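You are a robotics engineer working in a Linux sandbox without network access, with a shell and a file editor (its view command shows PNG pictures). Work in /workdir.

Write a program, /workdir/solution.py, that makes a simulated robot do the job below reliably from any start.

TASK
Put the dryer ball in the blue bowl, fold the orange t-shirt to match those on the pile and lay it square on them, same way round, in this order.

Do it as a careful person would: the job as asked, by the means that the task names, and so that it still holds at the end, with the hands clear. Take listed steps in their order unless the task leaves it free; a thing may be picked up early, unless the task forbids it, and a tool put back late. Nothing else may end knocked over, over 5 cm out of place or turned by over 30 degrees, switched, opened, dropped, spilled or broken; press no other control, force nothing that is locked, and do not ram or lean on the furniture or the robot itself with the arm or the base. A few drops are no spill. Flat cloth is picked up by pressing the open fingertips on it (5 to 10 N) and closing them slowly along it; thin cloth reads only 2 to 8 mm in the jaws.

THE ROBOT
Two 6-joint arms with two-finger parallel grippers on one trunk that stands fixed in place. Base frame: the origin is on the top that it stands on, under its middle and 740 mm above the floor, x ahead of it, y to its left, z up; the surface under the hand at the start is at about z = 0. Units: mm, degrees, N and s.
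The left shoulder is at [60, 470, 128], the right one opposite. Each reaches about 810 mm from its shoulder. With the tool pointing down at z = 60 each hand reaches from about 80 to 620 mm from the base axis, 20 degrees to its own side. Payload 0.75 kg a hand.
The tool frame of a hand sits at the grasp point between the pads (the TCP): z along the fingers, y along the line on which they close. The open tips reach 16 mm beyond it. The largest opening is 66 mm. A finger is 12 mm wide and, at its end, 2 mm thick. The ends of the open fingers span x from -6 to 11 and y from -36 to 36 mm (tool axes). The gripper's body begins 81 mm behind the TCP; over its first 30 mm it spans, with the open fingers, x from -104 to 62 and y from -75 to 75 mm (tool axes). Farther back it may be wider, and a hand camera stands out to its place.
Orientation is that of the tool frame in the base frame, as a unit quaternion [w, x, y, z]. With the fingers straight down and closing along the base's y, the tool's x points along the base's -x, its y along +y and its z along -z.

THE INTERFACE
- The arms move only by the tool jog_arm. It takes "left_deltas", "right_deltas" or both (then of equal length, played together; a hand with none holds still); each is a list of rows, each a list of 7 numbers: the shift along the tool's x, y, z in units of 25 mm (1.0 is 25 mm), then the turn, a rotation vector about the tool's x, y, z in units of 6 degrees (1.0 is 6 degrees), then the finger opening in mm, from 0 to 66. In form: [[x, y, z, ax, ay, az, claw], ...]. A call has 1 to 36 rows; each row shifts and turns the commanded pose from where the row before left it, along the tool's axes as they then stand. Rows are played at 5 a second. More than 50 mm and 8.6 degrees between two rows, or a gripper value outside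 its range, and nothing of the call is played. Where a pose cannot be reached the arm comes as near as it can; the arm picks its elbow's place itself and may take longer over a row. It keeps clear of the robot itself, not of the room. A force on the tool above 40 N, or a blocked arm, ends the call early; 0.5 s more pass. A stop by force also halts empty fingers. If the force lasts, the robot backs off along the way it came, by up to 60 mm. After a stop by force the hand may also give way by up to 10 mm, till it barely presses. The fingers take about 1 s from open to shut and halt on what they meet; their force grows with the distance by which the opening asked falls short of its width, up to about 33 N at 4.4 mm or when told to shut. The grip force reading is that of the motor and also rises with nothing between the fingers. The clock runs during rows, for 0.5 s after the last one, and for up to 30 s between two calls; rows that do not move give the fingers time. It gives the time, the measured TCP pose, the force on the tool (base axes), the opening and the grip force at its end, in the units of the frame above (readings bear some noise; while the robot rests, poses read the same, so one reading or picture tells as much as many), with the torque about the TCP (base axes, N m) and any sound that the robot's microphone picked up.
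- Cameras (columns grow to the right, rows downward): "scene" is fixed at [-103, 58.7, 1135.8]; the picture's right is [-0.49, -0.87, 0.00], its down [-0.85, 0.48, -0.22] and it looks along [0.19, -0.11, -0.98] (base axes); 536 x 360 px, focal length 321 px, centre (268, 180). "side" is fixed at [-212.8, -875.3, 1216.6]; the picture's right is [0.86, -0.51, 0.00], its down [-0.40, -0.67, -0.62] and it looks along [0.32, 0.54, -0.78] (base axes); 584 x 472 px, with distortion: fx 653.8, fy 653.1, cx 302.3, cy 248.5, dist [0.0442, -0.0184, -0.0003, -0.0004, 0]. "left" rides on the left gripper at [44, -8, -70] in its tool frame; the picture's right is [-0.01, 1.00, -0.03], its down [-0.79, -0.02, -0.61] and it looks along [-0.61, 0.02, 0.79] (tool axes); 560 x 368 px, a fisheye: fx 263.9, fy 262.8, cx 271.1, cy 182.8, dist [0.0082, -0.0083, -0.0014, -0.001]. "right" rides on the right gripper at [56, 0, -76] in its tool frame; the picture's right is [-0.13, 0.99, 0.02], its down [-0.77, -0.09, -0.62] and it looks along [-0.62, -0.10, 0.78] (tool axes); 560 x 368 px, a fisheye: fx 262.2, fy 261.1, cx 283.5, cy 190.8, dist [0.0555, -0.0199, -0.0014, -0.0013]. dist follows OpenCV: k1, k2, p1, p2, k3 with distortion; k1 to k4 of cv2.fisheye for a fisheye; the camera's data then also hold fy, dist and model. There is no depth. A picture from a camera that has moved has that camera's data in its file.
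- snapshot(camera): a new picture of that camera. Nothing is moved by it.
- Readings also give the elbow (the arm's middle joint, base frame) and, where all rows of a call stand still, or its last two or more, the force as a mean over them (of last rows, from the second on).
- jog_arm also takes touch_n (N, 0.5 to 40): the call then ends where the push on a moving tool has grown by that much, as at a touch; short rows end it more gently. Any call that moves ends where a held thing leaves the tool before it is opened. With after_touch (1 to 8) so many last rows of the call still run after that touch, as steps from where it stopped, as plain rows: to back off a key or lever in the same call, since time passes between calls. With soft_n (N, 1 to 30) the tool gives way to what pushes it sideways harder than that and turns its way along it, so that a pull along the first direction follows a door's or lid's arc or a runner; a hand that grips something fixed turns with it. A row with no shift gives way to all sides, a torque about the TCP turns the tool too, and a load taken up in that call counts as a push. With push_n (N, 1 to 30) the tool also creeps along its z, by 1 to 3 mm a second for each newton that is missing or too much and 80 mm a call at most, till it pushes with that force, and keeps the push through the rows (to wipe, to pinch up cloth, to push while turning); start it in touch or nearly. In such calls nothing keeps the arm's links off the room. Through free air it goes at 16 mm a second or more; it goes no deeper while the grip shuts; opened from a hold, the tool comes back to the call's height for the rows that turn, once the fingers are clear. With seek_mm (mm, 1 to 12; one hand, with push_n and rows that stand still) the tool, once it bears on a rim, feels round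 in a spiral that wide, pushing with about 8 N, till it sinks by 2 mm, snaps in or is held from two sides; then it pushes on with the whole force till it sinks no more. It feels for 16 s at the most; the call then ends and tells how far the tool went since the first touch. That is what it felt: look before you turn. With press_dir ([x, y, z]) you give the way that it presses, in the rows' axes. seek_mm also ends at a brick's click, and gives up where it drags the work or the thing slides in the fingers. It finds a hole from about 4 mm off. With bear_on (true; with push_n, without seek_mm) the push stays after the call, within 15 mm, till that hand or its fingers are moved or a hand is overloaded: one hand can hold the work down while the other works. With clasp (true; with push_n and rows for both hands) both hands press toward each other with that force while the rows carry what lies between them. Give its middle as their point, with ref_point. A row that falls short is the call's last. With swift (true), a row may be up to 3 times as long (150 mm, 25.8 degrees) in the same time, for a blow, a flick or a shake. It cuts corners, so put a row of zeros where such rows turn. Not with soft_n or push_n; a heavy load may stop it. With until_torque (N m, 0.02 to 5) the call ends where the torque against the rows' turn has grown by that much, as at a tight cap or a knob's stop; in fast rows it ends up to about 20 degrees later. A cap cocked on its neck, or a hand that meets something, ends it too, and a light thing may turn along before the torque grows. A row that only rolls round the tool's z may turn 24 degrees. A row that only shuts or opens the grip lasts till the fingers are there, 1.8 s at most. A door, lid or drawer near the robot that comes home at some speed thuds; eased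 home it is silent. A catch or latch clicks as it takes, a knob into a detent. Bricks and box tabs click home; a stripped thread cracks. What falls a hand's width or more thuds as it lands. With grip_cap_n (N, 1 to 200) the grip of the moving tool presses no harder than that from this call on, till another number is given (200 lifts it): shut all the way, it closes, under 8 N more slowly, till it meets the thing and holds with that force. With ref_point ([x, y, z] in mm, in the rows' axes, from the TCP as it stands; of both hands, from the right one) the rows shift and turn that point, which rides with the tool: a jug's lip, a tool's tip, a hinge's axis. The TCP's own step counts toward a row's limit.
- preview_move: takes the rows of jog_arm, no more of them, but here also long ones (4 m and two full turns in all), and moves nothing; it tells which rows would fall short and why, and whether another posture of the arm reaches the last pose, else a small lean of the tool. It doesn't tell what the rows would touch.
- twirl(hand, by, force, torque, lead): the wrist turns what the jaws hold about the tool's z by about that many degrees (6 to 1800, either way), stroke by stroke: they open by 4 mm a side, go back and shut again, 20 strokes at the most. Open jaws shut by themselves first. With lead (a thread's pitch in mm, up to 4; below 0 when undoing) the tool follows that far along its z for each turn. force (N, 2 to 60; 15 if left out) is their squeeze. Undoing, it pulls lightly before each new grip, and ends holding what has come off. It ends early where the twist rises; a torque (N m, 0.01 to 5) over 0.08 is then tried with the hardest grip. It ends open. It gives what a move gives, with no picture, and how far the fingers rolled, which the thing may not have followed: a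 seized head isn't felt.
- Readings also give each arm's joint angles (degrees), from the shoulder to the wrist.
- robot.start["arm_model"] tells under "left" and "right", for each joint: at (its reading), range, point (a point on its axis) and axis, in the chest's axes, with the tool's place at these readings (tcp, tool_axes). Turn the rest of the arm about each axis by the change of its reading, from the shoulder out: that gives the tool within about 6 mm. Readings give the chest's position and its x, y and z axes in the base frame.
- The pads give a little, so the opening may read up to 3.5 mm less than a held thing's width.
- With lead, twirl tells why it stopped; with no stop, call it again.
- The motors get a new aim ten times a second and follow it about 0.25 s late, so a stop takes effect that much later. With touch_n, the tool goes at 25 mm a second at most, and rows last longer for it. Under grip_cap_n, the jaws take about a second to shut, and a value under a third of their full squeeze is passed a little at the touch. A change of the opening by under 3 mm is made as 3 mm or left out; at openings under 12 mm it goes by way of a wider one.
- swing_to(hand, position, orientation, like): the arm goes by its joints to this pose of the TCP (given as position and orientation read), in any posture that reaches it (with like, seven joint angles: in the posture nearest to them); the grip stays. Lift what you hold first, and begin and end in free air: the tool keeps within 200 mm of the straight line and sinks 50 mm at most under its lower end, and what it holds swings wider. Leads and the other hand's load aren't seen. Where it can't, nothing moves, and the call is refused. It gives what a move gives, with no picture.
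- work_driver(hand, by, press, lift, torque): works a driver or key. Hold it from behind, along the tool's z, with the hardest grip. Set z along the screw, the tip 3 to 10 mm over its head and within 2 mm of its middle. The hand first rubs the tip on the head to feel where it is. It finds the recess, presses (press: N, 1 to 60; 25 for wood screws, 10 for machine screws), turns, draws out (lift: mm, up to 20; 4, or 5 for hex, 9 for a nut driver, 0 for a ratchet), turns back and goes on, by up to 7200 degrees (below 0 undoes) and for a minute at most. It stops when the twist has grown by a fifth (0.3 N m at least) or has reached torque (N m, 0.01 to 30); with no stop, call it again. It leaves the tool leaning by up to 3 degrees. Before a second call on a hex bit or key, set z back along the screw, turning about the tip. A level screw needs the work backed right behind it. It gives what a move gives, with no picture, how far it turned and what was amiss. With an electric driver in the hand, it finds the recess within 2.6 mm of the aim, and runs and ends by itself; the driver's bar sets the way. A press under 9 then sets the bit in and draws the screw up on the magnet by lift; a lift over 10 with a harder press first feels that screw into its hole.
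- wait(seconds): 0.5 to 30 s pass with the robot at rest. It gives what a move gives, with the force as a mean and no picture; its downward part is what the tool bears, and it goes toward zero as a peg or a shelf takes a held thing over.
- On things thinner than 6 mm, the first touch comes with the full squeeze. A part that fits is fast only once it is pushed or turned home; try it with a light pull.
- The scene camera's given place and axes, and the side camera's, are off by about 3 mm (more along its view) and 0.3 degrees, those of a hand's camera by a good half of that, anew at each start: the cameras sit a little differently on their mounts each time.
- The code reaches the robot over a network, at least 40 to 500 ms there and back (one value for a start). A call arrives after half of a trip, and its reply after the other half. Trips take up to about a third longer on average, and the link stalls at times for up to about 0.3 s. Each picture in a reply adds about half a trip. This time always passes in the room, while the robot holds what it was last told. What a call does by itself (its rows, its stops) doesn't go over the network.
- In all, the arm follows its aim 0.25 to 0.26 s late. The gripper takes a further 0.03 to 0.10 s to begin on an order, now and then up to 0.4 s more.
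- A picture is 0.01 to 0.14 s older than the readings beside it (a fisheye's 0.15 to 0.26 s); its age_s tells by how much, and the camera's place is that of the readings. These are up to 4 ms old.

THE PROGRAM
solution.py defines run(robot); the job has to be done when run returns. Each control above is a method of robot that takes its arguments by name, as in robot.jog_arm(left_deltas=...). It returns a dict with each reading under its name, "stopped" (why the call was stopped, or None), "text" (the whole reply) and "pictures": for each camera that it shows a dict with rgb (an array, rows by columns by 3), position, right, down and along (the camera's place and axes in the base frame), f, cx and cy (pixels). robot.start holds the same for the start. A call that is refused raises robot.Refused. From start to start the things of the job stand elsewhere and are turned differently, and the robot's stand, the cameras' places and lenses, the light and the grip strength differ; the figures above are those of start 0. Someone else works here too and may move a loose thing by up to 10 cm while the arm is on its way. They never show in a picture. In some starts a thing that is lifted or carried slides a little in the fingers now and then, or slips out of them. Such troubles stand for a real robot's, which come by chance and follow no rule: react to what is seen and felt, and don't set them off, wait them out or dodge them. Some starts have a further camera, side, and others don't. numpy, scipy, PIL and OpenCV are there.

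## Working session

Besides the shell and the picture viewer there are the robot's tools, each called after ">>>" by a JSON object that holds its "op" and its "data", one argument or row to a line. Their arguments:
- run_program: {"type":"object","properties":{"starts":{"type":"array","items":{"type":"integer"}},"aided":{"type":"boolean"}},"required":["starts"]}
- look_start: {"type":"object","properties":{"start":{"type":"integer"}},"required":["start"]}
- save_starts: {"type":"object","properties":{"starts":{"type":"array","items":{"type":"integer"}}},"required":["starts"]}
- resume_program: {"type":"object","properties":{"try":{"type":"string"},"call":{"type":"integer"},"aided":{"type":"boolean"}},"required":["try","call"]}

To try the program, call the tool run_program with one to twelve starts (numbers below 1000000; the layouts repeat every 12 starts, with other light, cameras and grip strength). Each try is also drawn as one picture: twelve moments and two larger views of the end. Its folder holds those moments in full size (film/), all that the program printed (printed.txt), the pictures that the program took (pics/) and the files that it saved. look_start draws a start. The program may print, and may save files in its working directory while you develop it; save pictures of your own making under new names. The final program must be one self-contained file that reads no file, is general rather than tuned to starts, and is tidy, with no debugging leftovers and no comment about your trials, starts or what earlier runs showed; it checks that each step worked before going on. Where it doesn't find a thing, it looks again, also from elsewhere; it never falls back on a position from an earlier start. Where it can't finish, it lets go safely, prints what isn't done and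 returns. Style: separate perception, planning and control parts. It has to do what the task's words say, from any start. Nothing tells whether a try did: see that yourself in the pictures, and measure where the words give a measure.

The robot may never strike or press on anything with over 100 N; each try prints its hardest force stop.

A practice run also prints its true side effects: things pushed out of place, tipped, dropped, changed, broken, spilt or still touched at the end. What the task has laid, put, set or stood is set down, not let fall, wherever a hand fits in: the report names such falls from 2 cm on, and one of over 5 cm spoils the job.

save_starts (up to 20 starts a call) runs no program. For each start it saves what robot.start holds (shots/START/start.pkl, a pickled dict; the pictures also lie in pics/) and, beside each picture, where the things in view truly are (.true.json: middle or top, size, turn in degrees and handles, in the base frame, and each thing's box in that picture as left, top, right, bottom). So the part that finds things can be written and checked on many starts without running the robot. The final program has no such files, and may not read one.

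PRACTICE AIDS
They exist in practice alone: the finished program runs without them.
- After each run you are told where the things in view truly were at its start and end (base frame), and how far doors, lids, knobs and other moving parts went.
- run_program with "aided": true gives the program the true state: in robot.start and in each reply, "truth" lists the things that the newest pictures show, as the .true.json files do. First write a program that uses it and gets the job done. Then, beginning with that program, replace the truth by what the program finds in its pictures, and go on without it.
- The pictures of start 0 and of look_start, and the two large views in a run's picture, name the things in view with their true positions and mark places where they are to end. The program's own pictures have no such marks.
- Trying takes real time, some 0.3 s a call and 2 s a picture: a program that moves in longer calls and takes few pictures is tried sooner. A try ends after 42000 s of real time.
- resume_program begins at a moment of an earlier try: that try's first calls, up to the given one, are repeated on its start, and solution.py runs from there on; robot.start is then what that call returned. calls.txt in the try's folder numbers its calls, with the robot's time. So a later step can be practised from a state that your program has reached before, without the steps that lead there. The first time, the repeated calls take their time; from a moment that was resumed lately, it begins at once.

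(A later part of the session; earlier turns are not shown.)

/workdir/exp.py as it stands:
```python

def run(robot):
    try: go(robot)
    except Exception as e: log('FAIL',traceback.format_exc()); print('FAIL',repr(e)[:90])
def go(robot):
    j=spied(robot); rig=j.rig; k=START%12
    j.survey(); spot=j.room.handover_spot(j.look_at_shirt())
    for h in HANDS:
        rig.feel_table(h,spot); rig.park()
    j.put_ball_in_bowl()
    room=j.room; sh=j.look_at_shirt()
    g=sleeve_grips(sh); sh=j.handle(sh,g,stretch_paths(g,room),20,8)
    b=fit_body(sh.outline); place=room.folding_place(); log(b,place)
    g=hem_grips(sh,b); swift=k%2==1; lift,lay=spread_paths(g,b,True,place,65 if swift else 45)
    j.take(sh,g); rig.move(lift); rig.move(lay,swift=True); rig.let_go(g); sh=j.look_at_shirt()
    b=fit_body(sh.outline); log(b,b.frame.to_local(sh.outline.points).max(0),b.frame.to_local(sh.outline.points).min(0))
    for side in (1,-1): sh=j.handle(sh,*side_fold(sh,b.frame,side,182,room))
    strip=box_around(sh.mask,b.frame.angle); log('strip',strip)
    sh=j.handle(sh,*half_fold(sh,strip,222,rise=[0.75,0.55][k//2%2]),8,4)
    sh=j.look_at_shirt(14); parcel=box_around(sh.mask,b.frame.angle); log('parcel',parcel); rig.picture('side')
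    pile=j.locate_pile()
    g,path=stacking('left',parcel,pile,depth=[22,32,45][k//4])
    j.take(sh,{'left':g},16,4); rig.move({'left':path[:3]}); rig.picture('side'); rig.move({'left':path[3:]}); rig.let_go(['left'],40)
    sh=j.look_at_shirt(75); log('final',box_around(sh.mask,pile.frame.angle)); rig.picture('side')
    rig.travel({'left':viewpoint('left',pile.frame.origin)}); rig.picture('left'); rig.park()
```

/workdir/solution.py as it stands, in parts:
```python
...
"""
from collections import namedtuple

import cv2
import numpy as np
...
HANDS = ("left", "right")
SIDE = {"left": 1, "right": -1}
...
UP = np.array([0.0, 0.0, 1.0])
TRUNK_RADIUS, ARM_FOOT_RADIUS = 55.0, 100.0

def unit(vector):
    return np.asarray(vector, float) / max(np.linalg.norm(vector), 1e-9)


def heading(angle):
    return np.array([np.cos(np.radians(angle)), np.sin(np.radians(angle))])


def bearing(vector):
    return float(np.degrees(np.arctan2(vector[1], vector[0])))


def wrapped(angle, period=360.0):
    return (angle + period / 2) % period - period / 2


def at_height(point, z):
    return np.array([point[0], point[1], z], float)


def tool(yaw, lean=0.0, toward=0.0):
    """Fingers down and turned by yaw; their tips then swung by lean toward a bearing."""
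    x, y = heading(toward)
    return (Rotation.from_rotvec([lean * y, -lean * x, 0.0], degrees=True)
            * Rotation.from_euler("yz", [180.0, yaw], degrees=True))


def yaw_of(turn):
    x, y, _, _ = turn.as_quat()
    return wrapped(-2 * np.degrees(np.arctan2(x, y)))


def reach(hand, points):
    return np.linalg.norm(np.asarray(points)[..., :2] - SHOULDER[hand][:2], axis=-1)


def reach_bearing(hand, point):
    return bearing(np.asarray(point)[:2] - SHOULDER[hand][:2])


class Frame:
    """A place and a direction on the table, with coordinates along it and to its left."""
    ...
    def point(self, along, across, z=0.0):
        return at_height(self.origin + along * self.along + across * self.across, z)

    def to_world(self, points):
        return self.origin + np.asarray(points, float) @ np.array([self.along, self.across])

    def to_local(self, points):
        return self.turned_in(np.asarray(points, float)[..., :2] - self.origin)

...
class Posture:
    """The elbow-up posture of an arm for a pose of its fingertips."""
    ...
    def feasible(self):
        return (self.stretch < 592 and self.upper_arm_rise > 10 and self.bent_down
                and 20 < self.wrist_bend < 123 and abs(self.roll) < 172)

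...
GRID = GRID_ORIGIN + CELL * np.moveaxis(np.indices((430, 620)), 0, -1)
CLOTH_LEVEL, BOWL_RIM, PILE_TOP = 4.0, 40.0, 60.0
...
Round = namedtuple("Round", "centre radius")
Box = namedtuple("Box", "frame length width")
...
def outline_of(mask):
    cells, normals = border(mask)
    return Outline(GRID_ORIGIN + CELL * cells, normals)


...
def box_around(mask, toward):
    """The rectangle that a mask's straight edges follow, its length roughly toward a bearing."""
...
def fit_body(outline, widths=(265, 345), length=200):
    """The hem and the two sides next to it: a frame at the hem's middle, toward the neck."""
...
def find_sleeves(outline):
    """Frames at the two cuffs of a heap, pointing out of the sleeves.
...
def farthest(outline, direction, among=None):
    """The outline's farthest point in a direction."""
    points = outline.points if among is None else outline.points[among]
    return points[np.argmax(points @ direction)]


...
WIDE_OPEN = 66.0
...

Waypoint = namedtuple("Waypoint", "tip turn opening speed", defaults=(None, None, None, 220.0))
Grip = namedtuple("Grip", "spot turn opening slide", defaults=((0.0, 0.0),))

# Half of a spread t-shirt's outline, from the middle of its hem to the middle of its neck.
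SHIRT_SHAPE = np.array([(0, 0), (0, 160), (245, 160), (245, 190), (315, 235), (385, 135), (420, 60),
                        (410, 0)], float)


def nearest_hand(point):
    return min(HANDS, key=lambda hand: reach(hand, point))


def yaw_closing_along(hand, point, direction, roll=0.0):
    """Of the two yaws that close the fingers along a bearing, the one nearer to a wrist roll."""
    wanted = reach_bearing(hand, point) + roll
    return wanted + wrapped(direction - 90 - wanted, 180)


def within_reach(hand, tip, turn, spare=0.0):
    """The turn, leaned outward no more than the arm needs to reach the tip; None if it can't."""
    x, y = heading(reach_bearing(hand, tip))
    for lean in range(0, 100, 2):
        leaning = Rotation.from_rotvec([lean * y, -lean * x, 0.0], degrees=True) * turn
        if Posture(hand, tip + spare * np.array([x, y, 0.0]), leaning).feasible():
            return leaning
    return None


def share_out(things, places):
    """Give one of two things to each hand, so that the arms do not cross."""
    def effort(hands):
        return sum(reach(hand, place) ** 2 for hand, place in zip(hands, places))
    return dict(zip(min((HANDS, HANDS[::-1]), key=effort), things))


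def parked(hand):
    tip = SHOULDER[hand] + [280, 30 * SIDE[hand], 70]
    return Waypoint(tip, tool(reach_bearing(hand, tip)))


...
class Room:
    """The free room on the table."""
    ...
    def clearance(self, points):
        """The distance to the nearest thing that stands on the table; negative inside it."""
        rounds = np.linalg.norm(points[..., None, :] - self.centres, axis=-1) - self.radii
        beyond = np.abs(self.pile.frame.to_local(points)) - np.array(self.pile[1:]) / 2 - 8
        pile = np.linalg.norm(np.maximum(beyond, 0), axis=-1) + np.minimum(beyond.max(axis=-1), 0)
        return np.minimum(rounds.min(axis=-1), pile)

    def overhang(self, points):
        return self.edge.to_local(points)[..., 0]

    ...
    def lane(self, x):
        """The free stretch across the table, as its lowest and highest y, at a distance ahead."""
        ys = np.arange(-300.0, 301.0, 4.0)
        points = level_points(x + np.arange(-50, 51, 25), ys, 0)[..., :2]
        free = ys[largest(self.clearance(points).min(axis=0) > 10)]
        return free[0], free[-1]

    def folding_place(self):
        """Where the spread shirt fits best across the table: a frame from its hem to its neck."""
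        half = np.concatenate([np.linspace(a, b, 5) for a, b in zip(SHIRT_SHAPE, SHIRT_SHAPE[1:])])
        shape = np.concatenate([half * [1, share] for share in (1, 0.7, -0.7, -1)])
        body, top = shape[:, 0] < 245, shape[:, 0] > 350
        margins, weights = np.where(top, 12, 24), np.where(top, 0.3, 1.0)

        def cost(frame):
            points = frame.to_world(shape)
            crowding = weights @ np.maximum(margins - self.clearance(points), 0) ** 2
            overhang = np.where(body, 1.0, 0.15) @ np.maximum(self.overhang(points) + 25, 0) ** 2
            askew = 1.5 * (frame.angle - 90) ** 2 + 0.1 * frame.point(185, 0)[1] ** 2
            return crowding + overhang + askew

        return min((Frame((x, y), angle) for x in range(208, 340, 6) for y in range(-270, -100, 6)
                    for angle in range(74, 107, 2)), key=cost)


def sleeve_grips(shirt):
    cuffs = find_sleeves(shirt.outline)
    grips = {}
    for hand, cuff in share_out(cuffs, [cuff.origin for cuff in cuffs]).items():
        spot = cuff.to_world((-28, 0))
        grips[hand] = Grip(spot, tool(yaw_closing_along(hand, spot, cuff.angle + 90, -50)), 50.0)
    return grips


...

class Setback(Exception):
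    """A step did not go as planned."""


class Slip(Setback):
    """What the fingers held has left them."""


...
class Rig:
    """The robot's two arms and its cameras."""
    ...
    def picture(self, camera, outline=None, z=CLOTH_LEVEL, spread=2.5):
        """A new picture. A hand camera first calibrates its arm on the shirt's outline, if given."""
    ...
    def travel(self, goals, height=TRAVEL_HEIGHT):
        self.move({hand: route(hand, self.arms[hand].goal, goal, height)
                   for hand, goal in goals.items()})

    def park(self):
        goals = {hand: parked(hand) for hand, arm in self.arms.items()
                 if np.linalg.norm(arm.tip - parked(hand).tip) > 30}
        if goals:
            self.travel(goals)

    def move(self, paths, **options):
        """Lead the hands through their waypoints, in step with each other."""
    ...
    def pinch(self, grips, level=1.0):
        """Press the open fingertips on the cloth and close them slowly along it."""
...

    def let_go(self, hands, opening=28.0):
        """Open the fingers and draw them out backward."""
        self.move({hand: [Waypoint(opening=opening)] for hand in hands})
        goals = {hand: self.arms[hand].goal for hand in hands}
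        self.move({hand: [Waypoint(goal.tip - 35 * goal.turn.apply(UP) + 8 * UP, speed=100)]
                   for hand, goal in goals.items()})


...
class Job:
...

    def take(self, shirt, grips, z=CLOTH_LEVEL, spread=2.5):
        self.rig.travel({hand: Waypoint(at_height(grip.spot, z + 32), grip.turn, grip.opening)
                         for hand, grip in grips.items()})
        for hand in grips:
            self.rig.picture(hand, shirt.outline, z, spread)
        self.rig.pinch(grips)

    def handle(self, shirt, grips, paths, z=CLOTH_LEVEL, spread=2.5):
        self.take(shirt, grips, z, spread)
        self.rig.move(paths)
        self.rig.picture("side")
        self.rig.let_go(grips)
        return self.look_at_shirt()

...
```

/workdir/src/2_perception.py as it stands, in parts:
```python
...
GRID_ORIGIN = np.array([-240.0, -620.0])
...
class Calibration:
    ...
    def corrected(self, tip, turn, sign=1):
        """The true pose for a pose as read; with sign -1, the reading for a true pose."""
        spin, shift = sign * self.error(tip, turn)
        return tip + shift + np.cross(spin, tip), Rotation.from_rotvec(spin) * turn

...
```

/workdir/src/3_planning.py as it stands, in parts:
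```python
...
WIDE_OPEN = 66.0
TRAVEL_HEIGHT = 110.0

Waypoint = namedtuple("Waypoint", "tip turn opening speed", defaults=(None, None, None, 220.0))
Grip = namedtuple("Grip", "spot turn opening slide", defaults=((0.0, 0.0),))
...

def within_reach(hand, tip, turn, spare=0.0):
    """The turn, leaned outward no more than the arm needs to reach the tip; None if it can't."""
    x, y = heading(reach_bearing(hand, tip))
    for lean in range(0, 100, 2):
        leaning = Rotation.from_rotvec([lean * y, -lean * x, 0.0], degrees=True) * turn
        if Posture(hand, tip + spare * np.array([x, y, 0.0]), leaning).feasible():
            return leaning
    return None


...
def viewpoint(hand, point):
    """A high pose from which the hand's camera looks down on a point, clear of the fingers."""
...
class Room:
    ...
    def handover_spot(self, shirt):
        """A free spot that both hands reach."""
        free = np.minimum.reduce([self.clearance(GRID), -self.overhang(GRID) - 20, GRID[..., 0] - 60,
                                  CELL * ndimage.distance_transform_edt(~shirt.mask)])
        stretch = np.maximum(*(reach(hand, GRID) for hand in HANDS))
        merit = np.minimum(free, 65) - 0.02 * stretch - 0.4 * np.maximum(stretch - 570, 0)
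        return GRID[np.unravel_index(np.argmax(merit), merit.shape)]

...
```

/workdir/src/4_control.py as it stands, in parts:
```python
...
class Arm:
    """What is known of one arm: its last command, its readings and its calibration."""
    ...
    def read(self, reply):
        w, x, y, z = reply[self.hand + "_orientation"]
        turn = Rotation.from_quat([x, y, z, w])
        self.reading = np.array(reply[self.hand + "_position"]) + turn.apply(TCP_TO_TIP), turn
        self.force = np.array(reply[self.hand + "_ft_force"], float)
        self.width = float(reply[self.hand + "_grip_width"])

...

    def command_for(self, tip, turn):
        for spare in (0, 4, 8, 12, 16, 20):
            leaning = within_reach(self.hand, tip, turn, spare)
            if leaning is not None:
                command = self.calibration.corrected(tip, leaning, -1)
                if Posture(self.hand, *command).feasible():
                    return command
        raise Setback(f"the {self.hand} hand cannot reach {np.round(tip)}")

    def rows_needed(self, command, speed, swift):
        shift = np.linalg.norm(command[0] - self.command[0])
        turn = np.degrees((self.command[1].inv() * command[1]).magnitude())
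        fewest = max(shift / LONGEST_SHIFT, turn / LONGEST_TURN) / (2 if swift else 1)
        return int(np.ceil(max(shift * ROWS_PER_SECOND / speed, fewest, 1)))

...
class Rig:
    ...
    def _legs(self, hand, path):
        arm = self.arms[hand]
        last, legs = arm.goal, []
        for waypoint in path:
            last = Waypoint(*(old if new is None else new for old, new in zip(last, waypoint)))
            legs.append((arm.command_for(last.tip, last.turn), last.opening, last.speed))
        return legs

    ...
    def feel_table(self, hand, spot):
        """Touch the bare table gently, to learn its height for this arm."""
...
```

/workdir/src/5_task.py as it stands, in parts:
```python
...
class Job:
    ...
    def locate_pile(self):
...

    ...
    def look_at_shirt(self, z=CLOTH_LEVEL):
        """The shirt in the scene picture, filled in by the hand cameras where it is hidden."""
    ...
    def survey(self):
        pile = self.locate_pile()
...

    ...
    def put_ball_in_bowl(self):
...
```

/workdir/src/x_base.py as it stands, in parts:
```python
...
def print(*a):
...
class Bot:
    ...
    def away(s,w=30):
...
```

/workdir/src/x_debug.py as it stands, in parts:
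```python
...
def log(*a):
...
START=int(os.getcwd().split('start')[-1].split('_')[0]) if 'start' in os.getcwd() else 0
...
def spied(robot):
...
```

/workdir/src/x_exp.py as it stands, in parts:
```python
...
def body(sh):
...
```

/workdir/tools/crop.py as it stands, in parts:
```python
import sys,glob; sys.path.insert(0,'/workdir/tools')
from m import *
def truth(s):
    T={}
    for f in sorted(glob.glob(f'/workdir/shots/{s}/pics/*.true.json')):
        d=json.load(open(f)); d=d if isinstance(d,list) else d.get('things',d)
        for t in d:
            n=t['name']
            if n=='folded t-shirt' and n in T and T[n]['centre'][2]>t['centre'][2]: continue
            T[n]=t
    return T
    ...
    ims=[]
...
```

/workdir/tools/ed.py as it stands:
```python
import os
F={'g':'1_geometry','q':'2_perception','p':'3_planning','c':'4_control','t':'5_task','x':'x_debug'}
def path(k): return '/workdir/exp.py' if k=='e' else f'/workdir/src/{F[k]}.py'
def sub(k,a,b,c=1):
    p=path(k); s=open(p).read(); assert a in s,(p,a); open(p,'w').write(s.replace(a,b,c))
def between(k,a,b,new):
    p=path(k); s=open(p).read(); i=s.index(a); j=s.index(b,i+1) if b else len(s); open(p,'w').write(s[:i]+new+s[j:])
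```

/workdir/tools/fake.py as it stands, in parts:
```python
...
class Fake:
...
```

View /workdir/v/a.png

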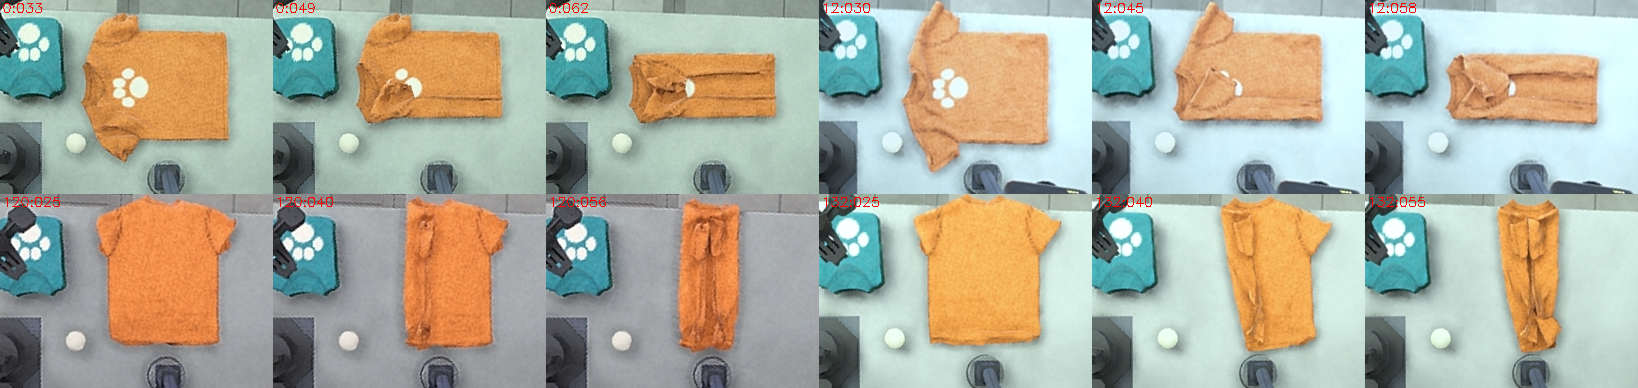

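```bash
cd /workdir; cp -r src /tmp/t/src_Y
cd tools; python - <<'E'
from ed import *
between('p',"Waypoint = namedtuple","def nearest_hand",'''Waypoint = namedtuple("Waypoint", "tip turn opening speed", defaults=(None, None, None, 220.0))
Grip = namedtuple("Grip", "spot turn opening slide", defaults=((0.0, 0.0),))
Handling = namedtuple("Handling", "grips paths onward")

# Half of a spread t-shirt's outline, from the middle of its hem to the middle of its neck.
SHIRT_SHAPE = np.array([(0, 0), (0, 160), (265, 160), (268, 195), (352, 225), (405, 140), (420, 60),
                        (408, 0)], float)
# Outer points of the gripper's body, in tool axes from the fingertips.
GRIPPER_BODY = np.array([(-104, 0, -97), (-50, 0, -97), (0, 75, -97), (0, -75, -97), (62, 0, -97)], float)


''')
sub('p','''def share_out''','''def standing_turn(hand, spot, closing, least_lean=0):
    """A turn with both fingertips on the table, closing as nearly along a bearing as reach allows."""
    def awkwardness(option):
        side, skew, lean = option
        return abs(skew) + LEAN_COST * lean + 0.03 * abs(wrapped(closing + side - reach_bearing(hand, spot)))

    sides = [side for side in (90, -90) if not least_lean or heading(closing + side)[1] * SIDE[hand] < 0]
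    tip = at_height(spot[:2] + 12 * heading(reach_bearing(hand, spot)), 0)
    for side, skew, lean in sorted(product(sides, range(-60, 61, 5), range(least_lean, 43, 2)),
                                   key=awkwardness):
        turn = tool(closing + side + skew, lean, closing + side + skew)
        posture = Posture(hand, tip, turn)
        parts = np.vstack([tip + turn.apply(GRIPPER_BODY), np.linspace(*posture.pivots[2:4], 12)])
        if posture.feasible() and np.linalg.norm(parts[:, :2], axis=1).min() > TRUNK_RADIUS + 5:
            return turn
    raise Setback(f"the {hand} hand cannot stand at {np.round(spot[:2])}")
LEAN_COST = 0.7


def share_out''')
between('p',"    def folding_place","def sleeve_grips",'''    def folding_place(self):
        """Where the spread shirt fits best: a frame from its hem, by the trunk, to its neck."""
        half = np.concatenate([np.linspace(a, b, 5) for a, b in zip(SHIRT_SHAPE[1:], SHIRT_SHAPE[2:])])
        shape = np.concatenate([half, half * [1, -1]])

        def cost(frame):
            crowding = np.sum(np.maximum(24 - self.clearance(frame.to_world(shape)), 0) ** 2)
            return crowding + 1.5 * frame.angle**2 + 0.15 * frame.origin[1] ** 2

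        return min((Frame((TRUNK_RADIUS + 18, y), angle) for y in range(-80, 81, 4)
                    for angle in range(-10, 11)), key=cost)


''')
between('p',"def sleeve_grips",None,'''def stretching(shirt, room):
    """Hold a heap up by its sleeves, then draw it on to the table toward the robot."""
    cuffs = find_sleeves(shirt.outline)
    centre = np.mean([cuff.origin for cuff in cuffs], axis=0)
    low, high = room.lane(150)
    middle = np.clip((max(low, room.lane(340)[0]) + min(high, room.lane(340)[1])) / 2, -60, 60)
    grips, paths = {}, {}
    for hand, cuff in share_out(cuffs, [cuff.origin for cuff in cuffs]).items():
        spot = cuff.to_world((-28, 0))
        yaw = yaw_closing_along(hand, spot, cuff.angle + 90, -50)
        grips[hand] = Grip(spot, tool(yaw), 50.0)
        wide = middle + 215 * SIDE[hand]
        end = np.clip(wide, low + 25, high - 25)
        turn = tool(yaw + np.clip(wrapped(-90 - yaw), -35, 35), 20, -70 * SIDE[hand])
        paths[hand] = [Waypoint(at_height(centre + 1.2 * (spot - centre), 150))]
        paths[hand] += [Waypoint(np.array(tip, float), turn) for tip in (
            (330, wide, 340), (440, wide, 320), (380, wide, 180), (230, (wide + end) / 2, 105),
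            (160, end, 65), (150, end, 15))]
    return Handling(grips, paths, np.zeros(2))


def spreading(shirt, body, room):
    """Lift the shirt by its hem, let it down beyond the table's edge and draw it in over that."""
    frame, place, spots = body.frame, room.folding_place(), []
    near_hem = frame.to_local(shirt.outline.points)[:, 0] < 80
    for side in (1, -1):
        corner = farthest(shirt.outline, side * frame.across - frame.along, near_hem)
        spots.append(corner + 11 * frame.along - 17 * side * frame.across)
    half, brink = np.linalg.norm(spots[0] - spots[1]) / 2, -room.overhang(place.origin)
    grips, paths = {}, {}
    for hand, spot in share_out(spots, spots).items():
        grips[hand] = Grip(spot, standing_turn(hand, spot, frame.angle, 10), 34.0)
        inward = place.angle - 90 * SIDE[hand]
        paths[hand] = [Waypoint(at_height(spot + 60 * frame.along, 200))]
        paths[hand] += [Waypoint(place.point(along, half * SIDE[hand], z), tool(inward, 10, inward))
                        for along, z in ((brink - 90, 470), (brink + 30, 455), (brink + 30, 250),
                                         (brink - 40, 95), (90, 55), (22, 30), (14, 10))]
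    return Handling(grips, paths, np.zeros(2))


def edge_grip(hand, edge, outward, depth, beyond, least_lean=0):
    """One finger stays on the cloth, depth inside an edge; the other sweeps the edge up to it."""
    held = edge[:2] - depth * outward
    turn = standing_turn(hand, held + outward * (depth + beyond) / 2, bearing(outward), least_lean)
    closing = turn.apply([0.0, 1.0, 0.0])[:2]
    span = closing * (depth + beyond) / (closing @ outward)
    return Grip(held + span / 2, turn, min(np.linalg.norm(span), WIDE_OPEN), -span / 2)


def turn_over(grip, end, rise, tilt):
    """An arch from a grip to an end, on which the fingertips swing round to point back."""
    start = at_height(grip.spot + grip.slide, 4)
    back = bearing(start - end)
    skew = wrapped(yaw_of(grip.turn) - back - 90, 180)
    path = []
    for angle in range(30, 181, 30):
        cos, sin = heading(angle)
        share = np.clip((angle - 30) / 130, 0, 1)
        turn = swung(tilt * share, back) * Rotation.from_euler("z", -skew * share, degrees=True)
        tip = start + (end - start) * (1 - cos) / 2 + rise * np.linalg.norm(end - start) / 2 * sin * UP
        path.append(Waypoint(tip, turn * grip.turn, speed=130))
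    return path


def side_fold(shirt, frame, hand, width, room, depth=20, tilt=25, corner=False):
    """Fold a hand's side in: that hand takes the sleeve, the other one the corner of the hem."""
    side, other = SIDE[hand], HANDS[1 - HANDS.index(hand)]
    along, out = (frame.to_local(shirt.outline.points) * [1, side]).T
    usable = (along > 220) & (room.clearance(shirt.outline.points) > 10)
    usable &= room.overhang(shirt.outline.points) < -14
    cuff = np.argmax(np.where(usable, out - 0.1 * np.abs(along - 330), 0))
    holds = {other: (26, out[np.abs(along - 26) < 10].max(), depth, 10, 14, tilt),
             hand: (along[cuff] - 4, out[cuff], 28, 6, 18, 30)}
    grips, paths = {}, {}
    for holder, (at, edge, depth, beyond, z, tilt) in holds.items():
        grips[holder] = edge_grip(holder, frame.point(at, side * edge), side * frame.across, depth, beyond)
        if corner and holder == other:
            at, depth = along[np.abs(out - edge + 14) < 6].min(), 9
            grips[holder] = edge_grip(holder, frame.point(at, side * (edge - depth)), -frame.along, 16, 8)
            at += 16
        flap = edge - depth - width / 2
        paths[holder] = turn_over(grips[holder], frame.point(at, side * (width / 2 - flap), z), 0.85, tilt)
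        if corner and holder == other:
            paths[holder] = [w._replace(turn=tool(90 * side, 22, 90 * side)) for w in paths[holder]]
    return Handling(grips, paths, -side * frame.across)


def end_grips(shirt, box, depth, leans):
    """Grips near both corners of the end of a box from which its frame points away."""
    along, across = box.frame.to_local(shirt.outline.points).T
    grips = {}
    for hand, lean in zip(HANDS, leans):
        side = SIDE[hand] * np.sign(box.frame.across[1])
        out = (side * across[np.abs(along + box.length / 2 - depth - 10) < 10]).max() - 19
        end = along[np.abs(side * across - out) < 7].min()
        grips[hand] = edge_grip(hand, box.frame.point(end, side * out), -box.frame.along, depth, 10, lean)
    return grips


def half_fold(shirt, strip, length, rise=0.75):
    """Lay the hem over toward the collar, so that the collar's half has a given length."""
    grips, paths = end_grips(shirt, strip, 24, (30, 30)), {}
    crease = strip.length / 2 - length + 10
    for hand, grip in grips.items():
        along, across = strip.frame.to_local(grip.spot + grip.slide)
        paths[hand] = turn_over(grip, strip.frame.point(2 * crease - along, across, 26), rise, 35)
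    return Handling(grips, paths, strip.frame.along)


def dragging(edge, outward, distance, z=0.0):
    """Draw the parcel outward by one hand at the middle of an edge."""
    hand = nearest_hand(edge)
    grip = edge_grip(hand, edge, outward, 20, 12)
    start = grip.spot + grip.slide
    turn = swung(25, bearing(-outward)) * grip.turn
    return Handling({hand: grip}, {hand: [Waypoint(at_height(start + distance * outward, z + 12), turn,
                                                   speed=70)]}, outward)


def stacking(shirt, parcel, pile, depth=36, over=15):
    """Lift the parcel, which lies face down, by its collar end and lay it face up on the pile."""
    grips, paths = end_grips(shirt, parcel, depth, (14, 40)), {}
    for hand, grip in grips.items():
        along, across = parcel.frame.to_local(grip.spot + grip.slide)
        hang = parcel.length / 2 - along
        fold = Frame(pile.frame.point(parcel.length / 2, -across), pile.frame.angle)
        turn = Rotation.from_euler("z", wrapped(fold.angle - parcel.frame.angle - 180), degrees=True)
        turn *= grip.turn
        high = PILE_TOP + hang + 35
        paths[hand] = [Waypoint(parcel.frame.point(along + share * hang, across, z), speed=140)
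                       for share, z in ((0.2, 0.55 * hang), (0.7, hang), (0.7, high))]
        paths[hand].append(Waypoint(fold.point(over, 0, high), turn, speed=140))
        tilt = np.interp(reach(hand, fold.point(-hang, 0)), (140, 290), (0, 40))
        for back, up in ((0, 1.1), (0.06, 0.95), (0.35, 0.78), (0.68, 0.5), (0.92, 0.22), (1, 0.1)):
            tip = fold.point(over - back * hang, 0, PILE_TOP + 4 + up * hang)
            paths[hand].append(Waypoint(tip, swung(tilt * back, fold.angle) * turn,
                                        speed=110 if back else 20))
        paths[hand].append(Waypoint(fold.point(-hang, 0, PILE_TOP + 16), speed=50))
    return Handling(grips, paths, -pile.frame.along)


def out_of_reach(pile):
    """How far the pile must go to the right for the right hand to reach over its far corner."""
    turn = tool(pile.frame.angle + 90, 40, pile.frame.angle + 90)
    for distance in range(0, 200, 5):
        corner = pile.frame.point(pile.length / 2 + 18, 19 - pile.width / 2 - distance, PILE_TOP + 220)
        if within_reach("right", corner, turn, spare=14) is not None:
            return distance
    raise Setback("the pile is too far from the right hand")


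def pushing(hand, box, side, distance):
    """The path on which open fingertips slide the pile, by its lowest shirt, toward one side."""
    ahead = box.frame.angle + 90 * side
    face = -side * (box.width / 2 + 8)
    return [Waypoint(box.frame.point(0, face + side * gone, z), tool(ahead, 28, ahead), WIDE_OPEN, speed)
            for gone, z, speed in ((-28, 40, 220), (-24, 9, 70), (distance, 9, 45), (distance - 30, 14, 90))]


''')
sub('g',"from collections import namedtuple\n","from collections import namedtuple\nfrom itertools import product\n")
between('g',"def tool(","def yaw_of",'''def swung(lean, toward):
    """The rotation that swings downward fingertips by an angle toward a bearing."""
    x, y = heading(toward)
    return Rotation.from_rotvec([lean * y, -lean * x, 0.0], degrees=True)


def tool(yaw, lean=0.0, toward=0.0):
    """Fingers down and turned by yaw; their tips then swung by lean toward a bearing."""
    return swung(lean, toward) * Rotation.from_euler("yz", [180.0, yaw], degrees=True)


''')
sub('g',"def unit(",'''class Setback(Exception):
    """A step did not go as planned."""


def unit(''')
sub('g',"self.stretch < 592","self.stretch < 595")
between('c',"class Setback","class Slip","")
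sub('p','''    x, y = heading(reach_bearing(hand, tip))
    for lean in range(0, 100, 2):
        leaning = Rotation.from_rotvec([lean * y, -lean * x, 0.0], degrees=True) * turn
        if Posture(hand, tip + spare * np.array([x, y, 0.0]), leaning).feasible():''','''    outward = reach_bearing(hand, tip)
    for lean in sorted(range(-40, 100, 2), key=abs):
        leaning = swung(lean, outward) * turn
        if Posture(hand, tip + at_height(spare * heading(outward), 0), leaning).feasible():''')
sub('p',"leaned outward no more than","leaned no more than")
between('c',"    def let_go",None,'''    def let_go(self, hands, onward=(0.0, 0.0), opening=40.0):
        """Open the fingers and draw them off, stroking the cloth onward as they leave."""
        self.move({hand: [Waypoint(opening=opening)] for hand in hands})
        paths = {}
        for hand in hands:
            goal = self.arms[hand].goal
            clear = goal.tip + at_height(WIPE * np.asarray(onward), 5) - 10 * goal.turn.apply(UP)
            paths[hand] = [Waypoint(clear, speed=70),
                           Waypoint(clear - 30 * goal.turn.apply(UP) + 8 * UP, speed=110)]
        self.move(paths)
WIPE = 26


''')
between('t',"    def take(",None,'''    def handle(self, shirt, handling, z=CLOTH_LEVEL, spread=2.5, level=1.0):
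        grips, paths, onward = handling
        self.rig.travel({hand: Waypoint(at_height(grip.spot, z + 36), grip.turn, grip.opening)
                         for hand, grip in grips.items()})
        for hand in grips:
            self.rig.picture(hand, shirt.outline, z, spread)
        self.rig.pinch(grips, level)
        self.rig.move(paths)
        self.rig.picture("side")
        self.rig.let_go(grips, onward)

    def slide_pile(self, pile, side, distance):
        first, *rest = pushing("left", pile, side, distance)
        self.rig.travel({"left": first}, 130)
        self.rig.move({"left": rest})
        self.rig.travel({"left": parked("left")}, 140)
''')
E
../mk; cat > /tmp/t/pl.py <<'E'
import sys; sys.path[:0]=['/workdir','/workdir/tools']
from crop import *
from fake import Fake
import solution as S, time, pickle
S.log=lambda *a:0
EDGE=[(480,-2.5),(452,-6),(468,2),(462,5),(470,-2.5),(468,0),(472,-3.5),(490,-1),(456,-2.5),(458,1),(460,.5),(462,1)]
class Sh:
    def __init__(s,F,poly):
        m=np.zeros(S.GRID.shape[:2],np.uint8); cv2.fillPoly(m,[np.int32((F.to_world(poly)-S.GRID_ORIGIN)/2)[:,::-1]],1); s.mask=m>0; s.outline=S.outline_of(s.mask)
FULL=np.r_[S.SHIRT_SHAPE,S.SHIRT_SHAPE[::-1]*[1,-1]]; rect=lambda a,b,w:np.array([(a,w),(b,w),(b,-w),(a,-w)],float)
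ALL=[]
for k in range(12):
    T=truth(k)
    room=S.Room(S.Frame((EDGE[k][0],0),EDGE[k][1]),S.Round(np.array(T['enamel bowl']['centre'][:2]),60),S.Box(S.Frame(T['folded t-shirt']['centre'],T['folded t-shirt']['yaw']-90),214,177))
    rig=S.Rig(Fake(k,[])); rig.park(); out=[]
    def go(name,H):
        try:
            g=H.grips
            rig.travel({h:S.Waypoint(S.at_height(x.spot,3),x.turn,x.opening) for h,x in g.items()}); L=lambda:[int(np.degrees(np.arccos(min(1,-rig.arms[h].command[1].as_matrix()[2,2])))) for h in S.HANDS]; a=L()
            if name=='f': a+=[int(S.yaw_of(x.turn)) for x in g.values()]
            rig.move(H.paths)
            out.append(f'{name}{a}{L()}'.replace(' ','')); rig.let_go(g,H.onward); rig.park()
        except S.Setback as e: out.append(f'{name} FAIL {e}')
    pl=room.folding_place()
    sh=Sh(S.Frame((400,0),180),rect(0,290,157)); go('s2',S.spreading(sh,S.fit_body(sh.outline),room))
    sh=Sh(pl,FULL)
    for h in S.HANDS: go('f',S.side_fold(sh,pl,h,182,room))
    sh=Sh(pl,rect(0,415,92)); go('h',S.half_fold(sh,S.box_around(sh.mask,0),215))
    go('d',S.dragging(pl.point(200,0),-pl.along,70))
    d=S.out_of_reach(room.pile); p=room.pile; pile=S.Box(S.Frame(p.frame.point(0,-d),p.frame.angle),*p[1:])
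    sh=Sh(pl,rect(130,345,92)); go('t',S.stacking(sh,S.box_around(sh.mask,180),pile))
    print(k,pl,d,*out)
E
python /tmp/t/pl.py
```

```text
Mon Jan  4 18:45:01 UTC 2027
0 F([73.  0.],0.0) 140 s2[9,9][9,9] f[0,29,145,0][18,38] f[29,0,-145,0][38,18] h[29,29][44,44] d[0,0][24,0] t[13,40][33,54]
1 F([73. -8.],-4.0) 40 s2[9,9][9,9] f[0,24,146,-4][21,34] f[34,0,-144,-4][41,16] h[29,30][45,44] d[0,0][0,24] t[13,40][24,54]
2 F([73.  0.],0.0) 100 s2[9,9][9,9] f[0,29,145,0][18,38] f[29,0,-145,0][38,18] h[29,29][44,44] d[0,0][24,0] t[13,40][25,54]
3 F([ 73. -40.],1.0) 15 s2[9,9][10,10] f[0,9,11,1][21,26] f[42,0,-134,1][47,18] h[29,30][45,44] d[0,0][0,24] t[14,39][21,46]
4 F([73. 20.],0.0) 45 s2[9,9][9,9] f[0,36,140,0][17,42] f[19,0,-150,0][31,19] h[30,29][44,45] d[0,0][24,0] t[13,40][18,54]
5 F([73. -4.],-5.0) 20 s2[9,9][9,9] f[0,25,145,-5][23,35] f[31,0,-145,-5][39,16] h[29,30][46,44] d[0,0][0,24] t[14,40][22,54]
6 F([73.  0.],0.0) 175 s2[9,9][9,9] f[0,29,145,0][18,38] f[29,0,-145,0][38,18] h[29,29][44,44] d[0,0][24,0] t[13,40][41,44]
7 F([73. 16.],2.0) 195 s2[9,9][9,9] f[0,35,142,2][17,42] f[27,0,-153,2][36,21] h[29,29][44,45] d[0,0][24,0] t[14,40][41,44]
8 F([73.  0.],0.0) 120 s2[9,9][9,9] f[0,29,145,0][18,38] f[29,0,-145,0][38,18] h[29,29][44,44] d[0,0][24,0] t[13,40][23,54]
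9 F([73. -8.],-2.0) 0 s2[9,9][9,9] f[0,25,148,-2][20,35] f[32,0,-142,-2][39,17] h[30,29][45,44] d[0,0][0,24] t[14,39][14,54]
10 F([73. -8.],-3.0) 15 s2[9,9][9,9] f[0,32,152,-3][21,39] f[32,0,-143,-3][39,16] h[28,29][45,44] d[0,0][0,24] t[14,39][17,55]
11 F([73. -4.],-1.0) 85 s2[9,9][10,10] f[0,31,149,-1][19,39] f[34,0,-146,-1][41,17] h[29,29][44,44] d[0,0][0,25] t[14,39][32,44]
```

```bash
cd /workdir/tools; python - <<'E'
from ed import *
between('p',"def out_of_reach",None,'''def slid(pile, angle):
    """The pile after it has gone sideways, by an angle, round a point behind its collar."""
    arm = Frame(pile.frame.point(-SLIDE_RADIUS, 0), pile.frame.angle + angle)
    return pile._replace(frame=Frame(arm.point(SLIDE_RADIUS, 0), arm.angle))


def slide_needed(pile, reaches):
    """The angle by which the pile must slide for the right hand to reach over its far corner."""
    for angle in range(0, -29, -1):
        frame = slid(pile, angle).frame
        corner = frame.point(pile.length / 2 + 20, 16 - pile.width / 2, PILE_TOP + 220)
        if reaches(corner, tool(frame.angle + 90, 40, frame.angle + 90)):
            return angle
    raise Setback("the pile is too far from the right hand")


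def sliding(pile, angle):
    """The path on which two open fingertips slide the pile by its lowest shirt."""
    side = np.sign(angle)

    def behind(share, gap, z, speed):
        frame = slid(pile, share * angle).frame
        ahead = frame.angle + 90 * side
        return Waypoint(frame.point(22, -side * (pile.width / 2 + 9 + gap), z), tool(ahead, 28, ahead),
                        WIDE_OPEN, speed)

    return [behind(0, 42, 45, 220), behind(0, 24, 9, 70),
            *(behind(share, 0, 9, 50) for share in (0, 1 / 3, 2 / 3, 1)), behind(1, 35, 20, 90)]


''')
sub('p',"TRAVEL_HEIGHT = 110.0\n","TRAVEL_HEIGHT = 110.0\nSLIDE_RADIUS = 300.0\n")
sub('t','''    def slide_pile(self, pile, side, distance):
        first, *rest = pushing("left", pile, side, distance)''','''    def slide_pile(self, pile, angle):
        first, *rest = sliding(pile, angle)''')
between('c',"    def command_for","    def rows_needed",'''    def command_for(self, tip, turn):
        """The pose to command for a true one, leaned as the reach demands; None if out of reach."""
        for spare in (0, 4, 8, 12, 16, 20, -6, -12):
            leaning = within_reach(self.hand, tip, turn, spare)
            if leaning is not None:
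                command = self.calibration.corrected(tip, leaning, -1)
                if Posture(self.hand, *command).feasible():
                    return command
        return None

''')
between('c',"    def command_for","    def rows_needed",'''    def command_for(self, tip, turn):
        """The pose to command for a true one, leaned as the reach demands; None if out of reach."""
        outward = reach_bearing(self.hand, tip)
        for lean in sorted(range(-40, 100, 2), key=abs):
            command = self.calibration.corrected(tip, swung(lean, outward) * turn, -1)
            if Posture(self.hand, *command).feasible():
                return command
        return None

''')
sub('c',"""            legs.append((arm.command_for(last.tip, last.turn), last.opening, last.speed))""","""            command = arm.command_for(last.tip, last.turn)
            if command is None:
                raise Setback(f"the {hand} hand cannot reach {np.round(last.tip)}")
            legs.append((command, last.opening, last.speed))""")
between('p',"def within_reach","def standing_turn","")
open('/workdir/exp.py','w').write('''
def run(robot):
    try: go(robot)
    except Exception as e: log('FAIL',traceback.format_exc()); print('FAIL',repr(e)[:90])
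def go(robot):
    global LEAN_COST,WIPE
    j=spied(robot); rig=j.rig; k=START%12
    j.survey(); spot=j.room.handover_spot(j.look_at_shirt())
    for h in HANDS:
        rig.feel_table(h,spot); rig.park()
    try: j.put_ball_in_bowl()
    except Setback: j.put_ball_in_bowl()
    room=j.room
    def do(sh,H,*a,z=4):
        j.handle(sh,H,*a); return j.look_at_shirt(z)
    sh=j.look_at_shirt(); sh=do(sh,stretching(sh,room),20,8)
    sh=do(sh,spreading(sh,fit_body(sh.outline),room))
    WIPE=[26,26,8][k%3]; LEAN_COST=[0.7,3,0.7,0.7][k%4]
    b=fit_body(sh.outline); log(b,b.frame.to_local(sh.outline.points).max(0),b.frame.to_local(sh.outline.points).min(0))
    for h in HANDS: sh=do(sh,side_fold(sh,b.frame,h,182,room,**[{},{},dict(depth=13,tilt=12),dict(corner=True)][k%4]))
    LEAN_COST=0.7
    strip=box_around(sh.mask,b.frame.angle); log('strip',strip)
    sh=do(sh,half_fold(sh,strip,strip.length/2+12,rise=[0.75,0.55][k//2%2]),8,4,z=12)
    parcel=box_around(sh.mask,0); log('parcel',parcel); F=parcel.frame
    over=room.overhang(F.point(parcel.length/2,0))
    sh=do(sh,dragging(F.point(-parcel.length/2,0),-F.along,over+45),12,4,z=12)
    parcel=box_around(sh.mask,180); log('parcel',parcel); rig.picture('side')
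    pile=home=j.locate_pile(); a=slide_needed(pile,rig.arms['right'].command_for); log('slide',a,slid(pile,a))
    if a: j.slide_pile(pile,a-1); pile=j.locate_pile()
    sh=do(sh,stacking(sh,parcel,pile),12,4,z=75); log('final',box_around(sh.mask,pile.frame.angle)); rig.picture('side')
    rig.travel({'left':viewpoint('left',pile.frame.origin)}); rig.picture('left'); rig.park()
    if a<-3: j.slide_pile(pile,1-a); rig.picture('scene')
''')
s=open('/tmp/t/pl.py').read()
s=s.replace("d=S.out_of_reach(room.pile); p=room.pile; pile=S.Box(S.Frame(p.frame.point(0,-d),p.frame.angle),*p[1:])","d=S.slide_needed(room.pile,rig.arms['right'].command_for); pile=S.slid(room.pile,d)\n    for p,a in ((room.pile,d-1),(pile,1-d)): w=S.sliding(p,a); rig.travel({'left':w[0]}); rig.move({'left':w}); out.append([S.Posture('left',x.tip,x.turn).feasible() for x in w].count(False)); rig.park()")
open('/tmp/t/pl.py','w').write(s)
E
../mk; python /tmp/t/pl.py
```

```text
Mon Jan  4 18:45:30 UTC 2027
0 F([73.  0.],0.0) -15 s2[9,9][9,9] f[0,29,145,0][18,38] f[29,0,-145,0][38,18] h[29,29][44,44] d[0,0][24,0] 0 0 t[13,40][26,63]
1 F([73. -8.],-4.0) -3 s2[9,9][9,9] f[0,24,146,-4][21,34] f[34,0,-144,-4][41,16] h[29,30][45,44] d[0,0][0,24] 0 0 t[13,40][20,54]
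2 F([73.  0.],0.0) -10 s2[9,9][9,9] f[0,29,145,0][18,38] f[29,0,-145,0][38,18] h[29,29][44,44] d[0,0][24,0] 0 0 t[13,40][19,54]
3 F([ 73. -40.],1.0) 0 s2[9,9][10,10] f[0,9,11,1][21,26] f[42,0,-134,1][47,18] h[29,30][45,44] d[0,0][0,24] 0 0 t[14,39][18,48]
4 F([73. 20.],0.0) -3 s2[9,9][9,9] f[0,36,140,0][17,42] f[19,0,-150,0][31,19] h[30,29][44,45] d[0,0][24,0] 0 0 t[13,40][16,54]
5 F([73. -4.],-5.0) -2 s2[9,9][9,9] f[0,25,145,-5][23,35] f[31,0,-145,-5][39,16] h[29,30][46,44] d[0,0][0,24] 0 0 t[14,40][21,54]
6 F([73.  0.],0.0) -14 s2[9,9][9,9] f[0,29,145,0][18,38] f[29,0,-145,0][38,18] h[29,29][44,44] d[0,0][24,0] 0 0 t[13,40][24,54]
7 F([73. 16.],2.0) -16 s2[9,9][9,9] f[0,35,142,2][17,42] f[27,0,-153,2][36,21] h[29,29][44,45] d[0,0][24,0] 0 0 t[14,40][24,54]
8 F([73.  0.],0.0) -14 s2[9,9][9,9] f[0,29,145,0][18,38] f[29,0,-145,0][38,18] h[29,29][44,44] d[0,0][24,0] 0 0 t[13,40][19,71]
9 F([73. -8.],-2.0) 0 s2[9,9][9,9] f[0,25,148,-2][20,35] f[32,0,-142,-2][39,17] h[30,29][45,44] d[0,0][0,24] 0 0 t[14,39][14,54]
10 F([73. -8.],-3.0) 0 s2[9,9][9,9] f[0,32,152,-3][21,39] f[32,0,-143,-3][39,16] h[28,29][45,44] d[0,0][0,24] 0 0 t[14,39][16,62]
11 F([73. -4.],-1.0) -6 s2[9,9][10,10] f[0,31,149,-1][19,39] f[34,0,-146,-1][41,17] h[29,29][44,44] d[0,0][0,25] 0 0 t[14,39][20,54]
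```

```bash
cd /workdir; cp exp.py /tmp/t/exp_main.py; cat > /tmp/t/dry.py <<'E'

def run(robot):
    import sys; sys.path[:0]=['/workdir/tools']
    from crop import truth
    EDGE=[(480,-2.5),(452,-6),(468,2),(462,5),(470,-2.5),(468,0),(472,-3.5),(490,-1),(456,-2.5),(458,1),(460,.5),(462,1)]
    class Sh:
        def __init__(s,F,poly):
            m=np.zeros(GRID.shape[:2],np.uint8); cv2.fillPoly(m,[np.int32((F.to_world(poly)-GRID_ORIGIN)/2)[:,::-1]],1); s.mask=m>0; s.outline=outline_of(s.mask)
    FULL=np.r_[SHIRT_SHAPE,SHIRT_SHAPE[::-1]*[1,-1]]; rect=lambda a,b,w:np.array([(a,w),(b,w),(b,-w),(a,-w)],float)
    rig=Rig(robot); rig.park()
    Arm.rows_needed=lambda *a:1
    rows={}
    def play(r,o):
        for h in r: rows.setdefault(h+'_deltas',[]).extend(r[h])
    rig._play=play
    def check(name,f):
        rows.clear(); keep={h:(a.command,a.opening) for h,a in rig.arms.items()}
        try:
            f(); t=robot.preview_move(**rows)['text']
        except Exception as e: t=repr(e)
        log(k,name,t[:330].replace('\n',' '))
        for h,a in rig.arms.items(): a.command,a.opening=keep[h]
    def go(name,H):
        def f():
            rig.travel({h:Waypoint(at_height(x.spot,3),x.turn,x.opening) for h,x in H.grips.items()}); rig.move({h:[Waypoint(opening=0.)] for h in H.grips}); rig.move(H.paths); rig.let_go(H.grips,H.onward); rig.travel({h:parked(h) for h in H.grips})
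        check(name,f)
    for k in range(12):
        T=truth(k)
        room=Room(Frame((EDGE[k][0],0),EDGE[k][1]),Round(np.array(T['enamel bowl']['centre'][:2]),60),Box(Frame(T['folded t-shirt']['centre'],T['folded t-shirt']['yaw']-90),214,177))
        pl=room.folding_place()
        if k in(0,1,3,4,7):
            sh=Sh(Frame((400,0),180),rect(0,290,157)); go('s2',spreading(sh,fit_body(sh.outline),room))
            sh=Sh(pl,FULL)
            for h in HANDS: go('f',side_fold(sh,pl,h,182,room)); go('fc',side_fold(sh,pl,h,182,room,corner=True))
            sh=Sh(pl,rect(0,415,92)); go('h',half_fold(sh,box_around(sh.mask,0),215))
            go('d',dragging(pl.point(200,0),-pl.along,70))
        d=slide_needed(room.pile,rig.arms['right'].command_for); pile=slid(room.pile,d)
        for p,a in ((room.pile,d-1),(pile,1-d)):
            w=sliding(p,a)
            if d<-3: check('p',lambda:(rig.travel({'left':w[0]}),rig.move({'left':w[1:]}),rig.travel({'left':parked('left')})))
        sh=Sh(pl,rect(130,345,92)); go('t',stacking(sh,box_around(sh.mask,180),pile))
E
cp /tmp/t/dry.py exp.py; ./mk
```

```text
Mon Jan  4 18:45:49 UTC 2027
```

>>> {"op": "run_program", "data": {
  "starts": [0],
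  "aided": true
}}

```text
start 0: the program ran to its end; ended at 22 s after 60 calls; force stops 0; side effects: none; picture: runs/013_start0/film.png
truly, at the start (base frame, mm): dryer ball middle [100.0, 258.0, 27.0], turned 71.0 degrees; blue bowl top [272.0, -494.0, 3.0], turned 97.0 degrees; orange t-shirt middle [270.0, -110.0, 20.0], its own corners (two of the hem, then the upper outer ends) [[311.0, -109.0, 2.0], [319.0, -85.0, 1.0], [238.0, -19.0, 1.0], [392.0, -172.0, 1.0]], the middle of its top edge [281.0, -158.0, 1.0], 28% lying open; enamel bowl middle [272.0, -494.0, 19.0], turned 97.0 degrees; folded t-shirt middle [336.0, 383.0, 51.0], turned 91.0 degrees; folded t-shirt middle [328.0, 375.0, 30.0], turned 92.0 degrees; folded t-shirt middle [334.0, 384.0, 10.0], turned 89.0 degrees
truly, at the end (base frame, mm): dryer ball middle [100.0, 258.0, 27.0], turned 71.0 degrees; blue bowl top [272.0, -494.0, 3.0], turned 97.0 degrees; orange t-shirt middle [270.0, -110.0, 20.0], its own corners (two of the hem, then the upper outer ends) [[311.0, -109.0, 2.0], [319.0, -85.0, 1.0], [238.0, -19.0, 1.0], [392.0, -172.0, 1.0]], the middle of its top edge [281.0, -158.0, 1.0], 28% lying open; folded t-shirt middle [336.0, 383.0, 51.0], turned 91.0 degrees; enamel bowl middle [272.0, -494.0, 19.0], turned 97.0 degrees; folded t-shirt middle [328.0, 375.0, 30.0], turned 92.0 degrees; folded t-shirt middle [334.0, 384.0, 10.0], turned 89.0 degrees; side brush middle [265.0, 832.0, 41.0], turned 88.0 degrees; side brush middle [105.0, 838.0, 41.0], turned 88.0 degrees
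```

```bash
cd /workdir; head -2 runs/013_start0/log.txt; grep -v -i "all rows\|every row" runs/013_start0/log.txt | cut -c1-250 | head -50
```

```text
0 s2 every row is in reach
0 f every row is in reach
0 fc right hand would fall short: row 10, 11, 12, 13 (row 10: the arm would meet the robot's body; short by 11.0 mm and 0.0 degrees; another posture of the arm reaches the last pose)
0 fc left hand would fall short: row 10, 11, 12, 13, 14 (row 10: the arm would meet the robot's body; short by 8.0 mm and 0.0 degrees; another posture of the arm reaches the last pose)
1 fc right hand would fall short: row 11, 12, 13 (row 11: the arm would meet the robot's body; short by 22.0 mm and 0.0 degrees; another posture of the arm reaches the last pose)
1 fc left hand would fall short: row 10, 11, 12, 13, 14 (row 10: the arm would meet the robot's body; short by 8.0 mm and 0.0 degrees; another posture of the arm reaches the last pose)
3 fc right hand would fall short: row 10, 11, 12 (row 10: the arm would meet the robot's body; short by 9.0 mm and 0.0 degrees; another posture of the arm reaches the last pose)
3 fc left hand would fall short: row 13, 14, 15 (row 13: the arm would meet the robot's body; short by 33.0 mm and 0.0 degrees; another posture of the arm reaches the last pose)
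4 fc right hand would fall short: row 11, 12, 13 (row 11: the arm would meet the robot's body; short by 28.0 mm and 0.0 degrees; another posture of the arm reaches the last pose)
4 fc left hand would fall short: row 10, 11, 12, 13 (row 10: the arm would meet the robot's body; short by 15.0 mm and 0.0 degrees; another posture of the arm reaches the last pose)
4 t left hand would fall short: row 18 (row 18: the arm would meet the robot's body; short by 6.0 mm and 0.0 degrees; another posture of the arm reaches the last pose)
7 fc right hand would fall short: row 10, 11, 12, 13, 14 (row 10: the arm would meet the robot's body; short by 7.0 mm and 0.0 degrees; another posture of the arm reaches the last pose)
7 fc left hand would fall short: row 11, 12, 13 (row 11: the arm would meet the robot's body; short by 24.0 mm and 0.0 degrees; another posture of the arm reaches the last pose)
8 t right hand would fall short: row 19, 20, 21 (row 19: the arm would meet the robot's body; short by 16.0 mm and 1.0 degrees; another posture of the arm reaches the last pose)
9 t right hand would fall short: row 18, 19, 20 (row 18: the arm would meet the robot's body; short by 11.0 mm and 0.0 degrees; another posture of the arm reaches the last pose)
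10 t left hand would fall short: row 18 (row 18: the arm would meet the robot's body; short by 5.0 mm and 0.0 degrees; another posture of the arm reaches the last pose)
```

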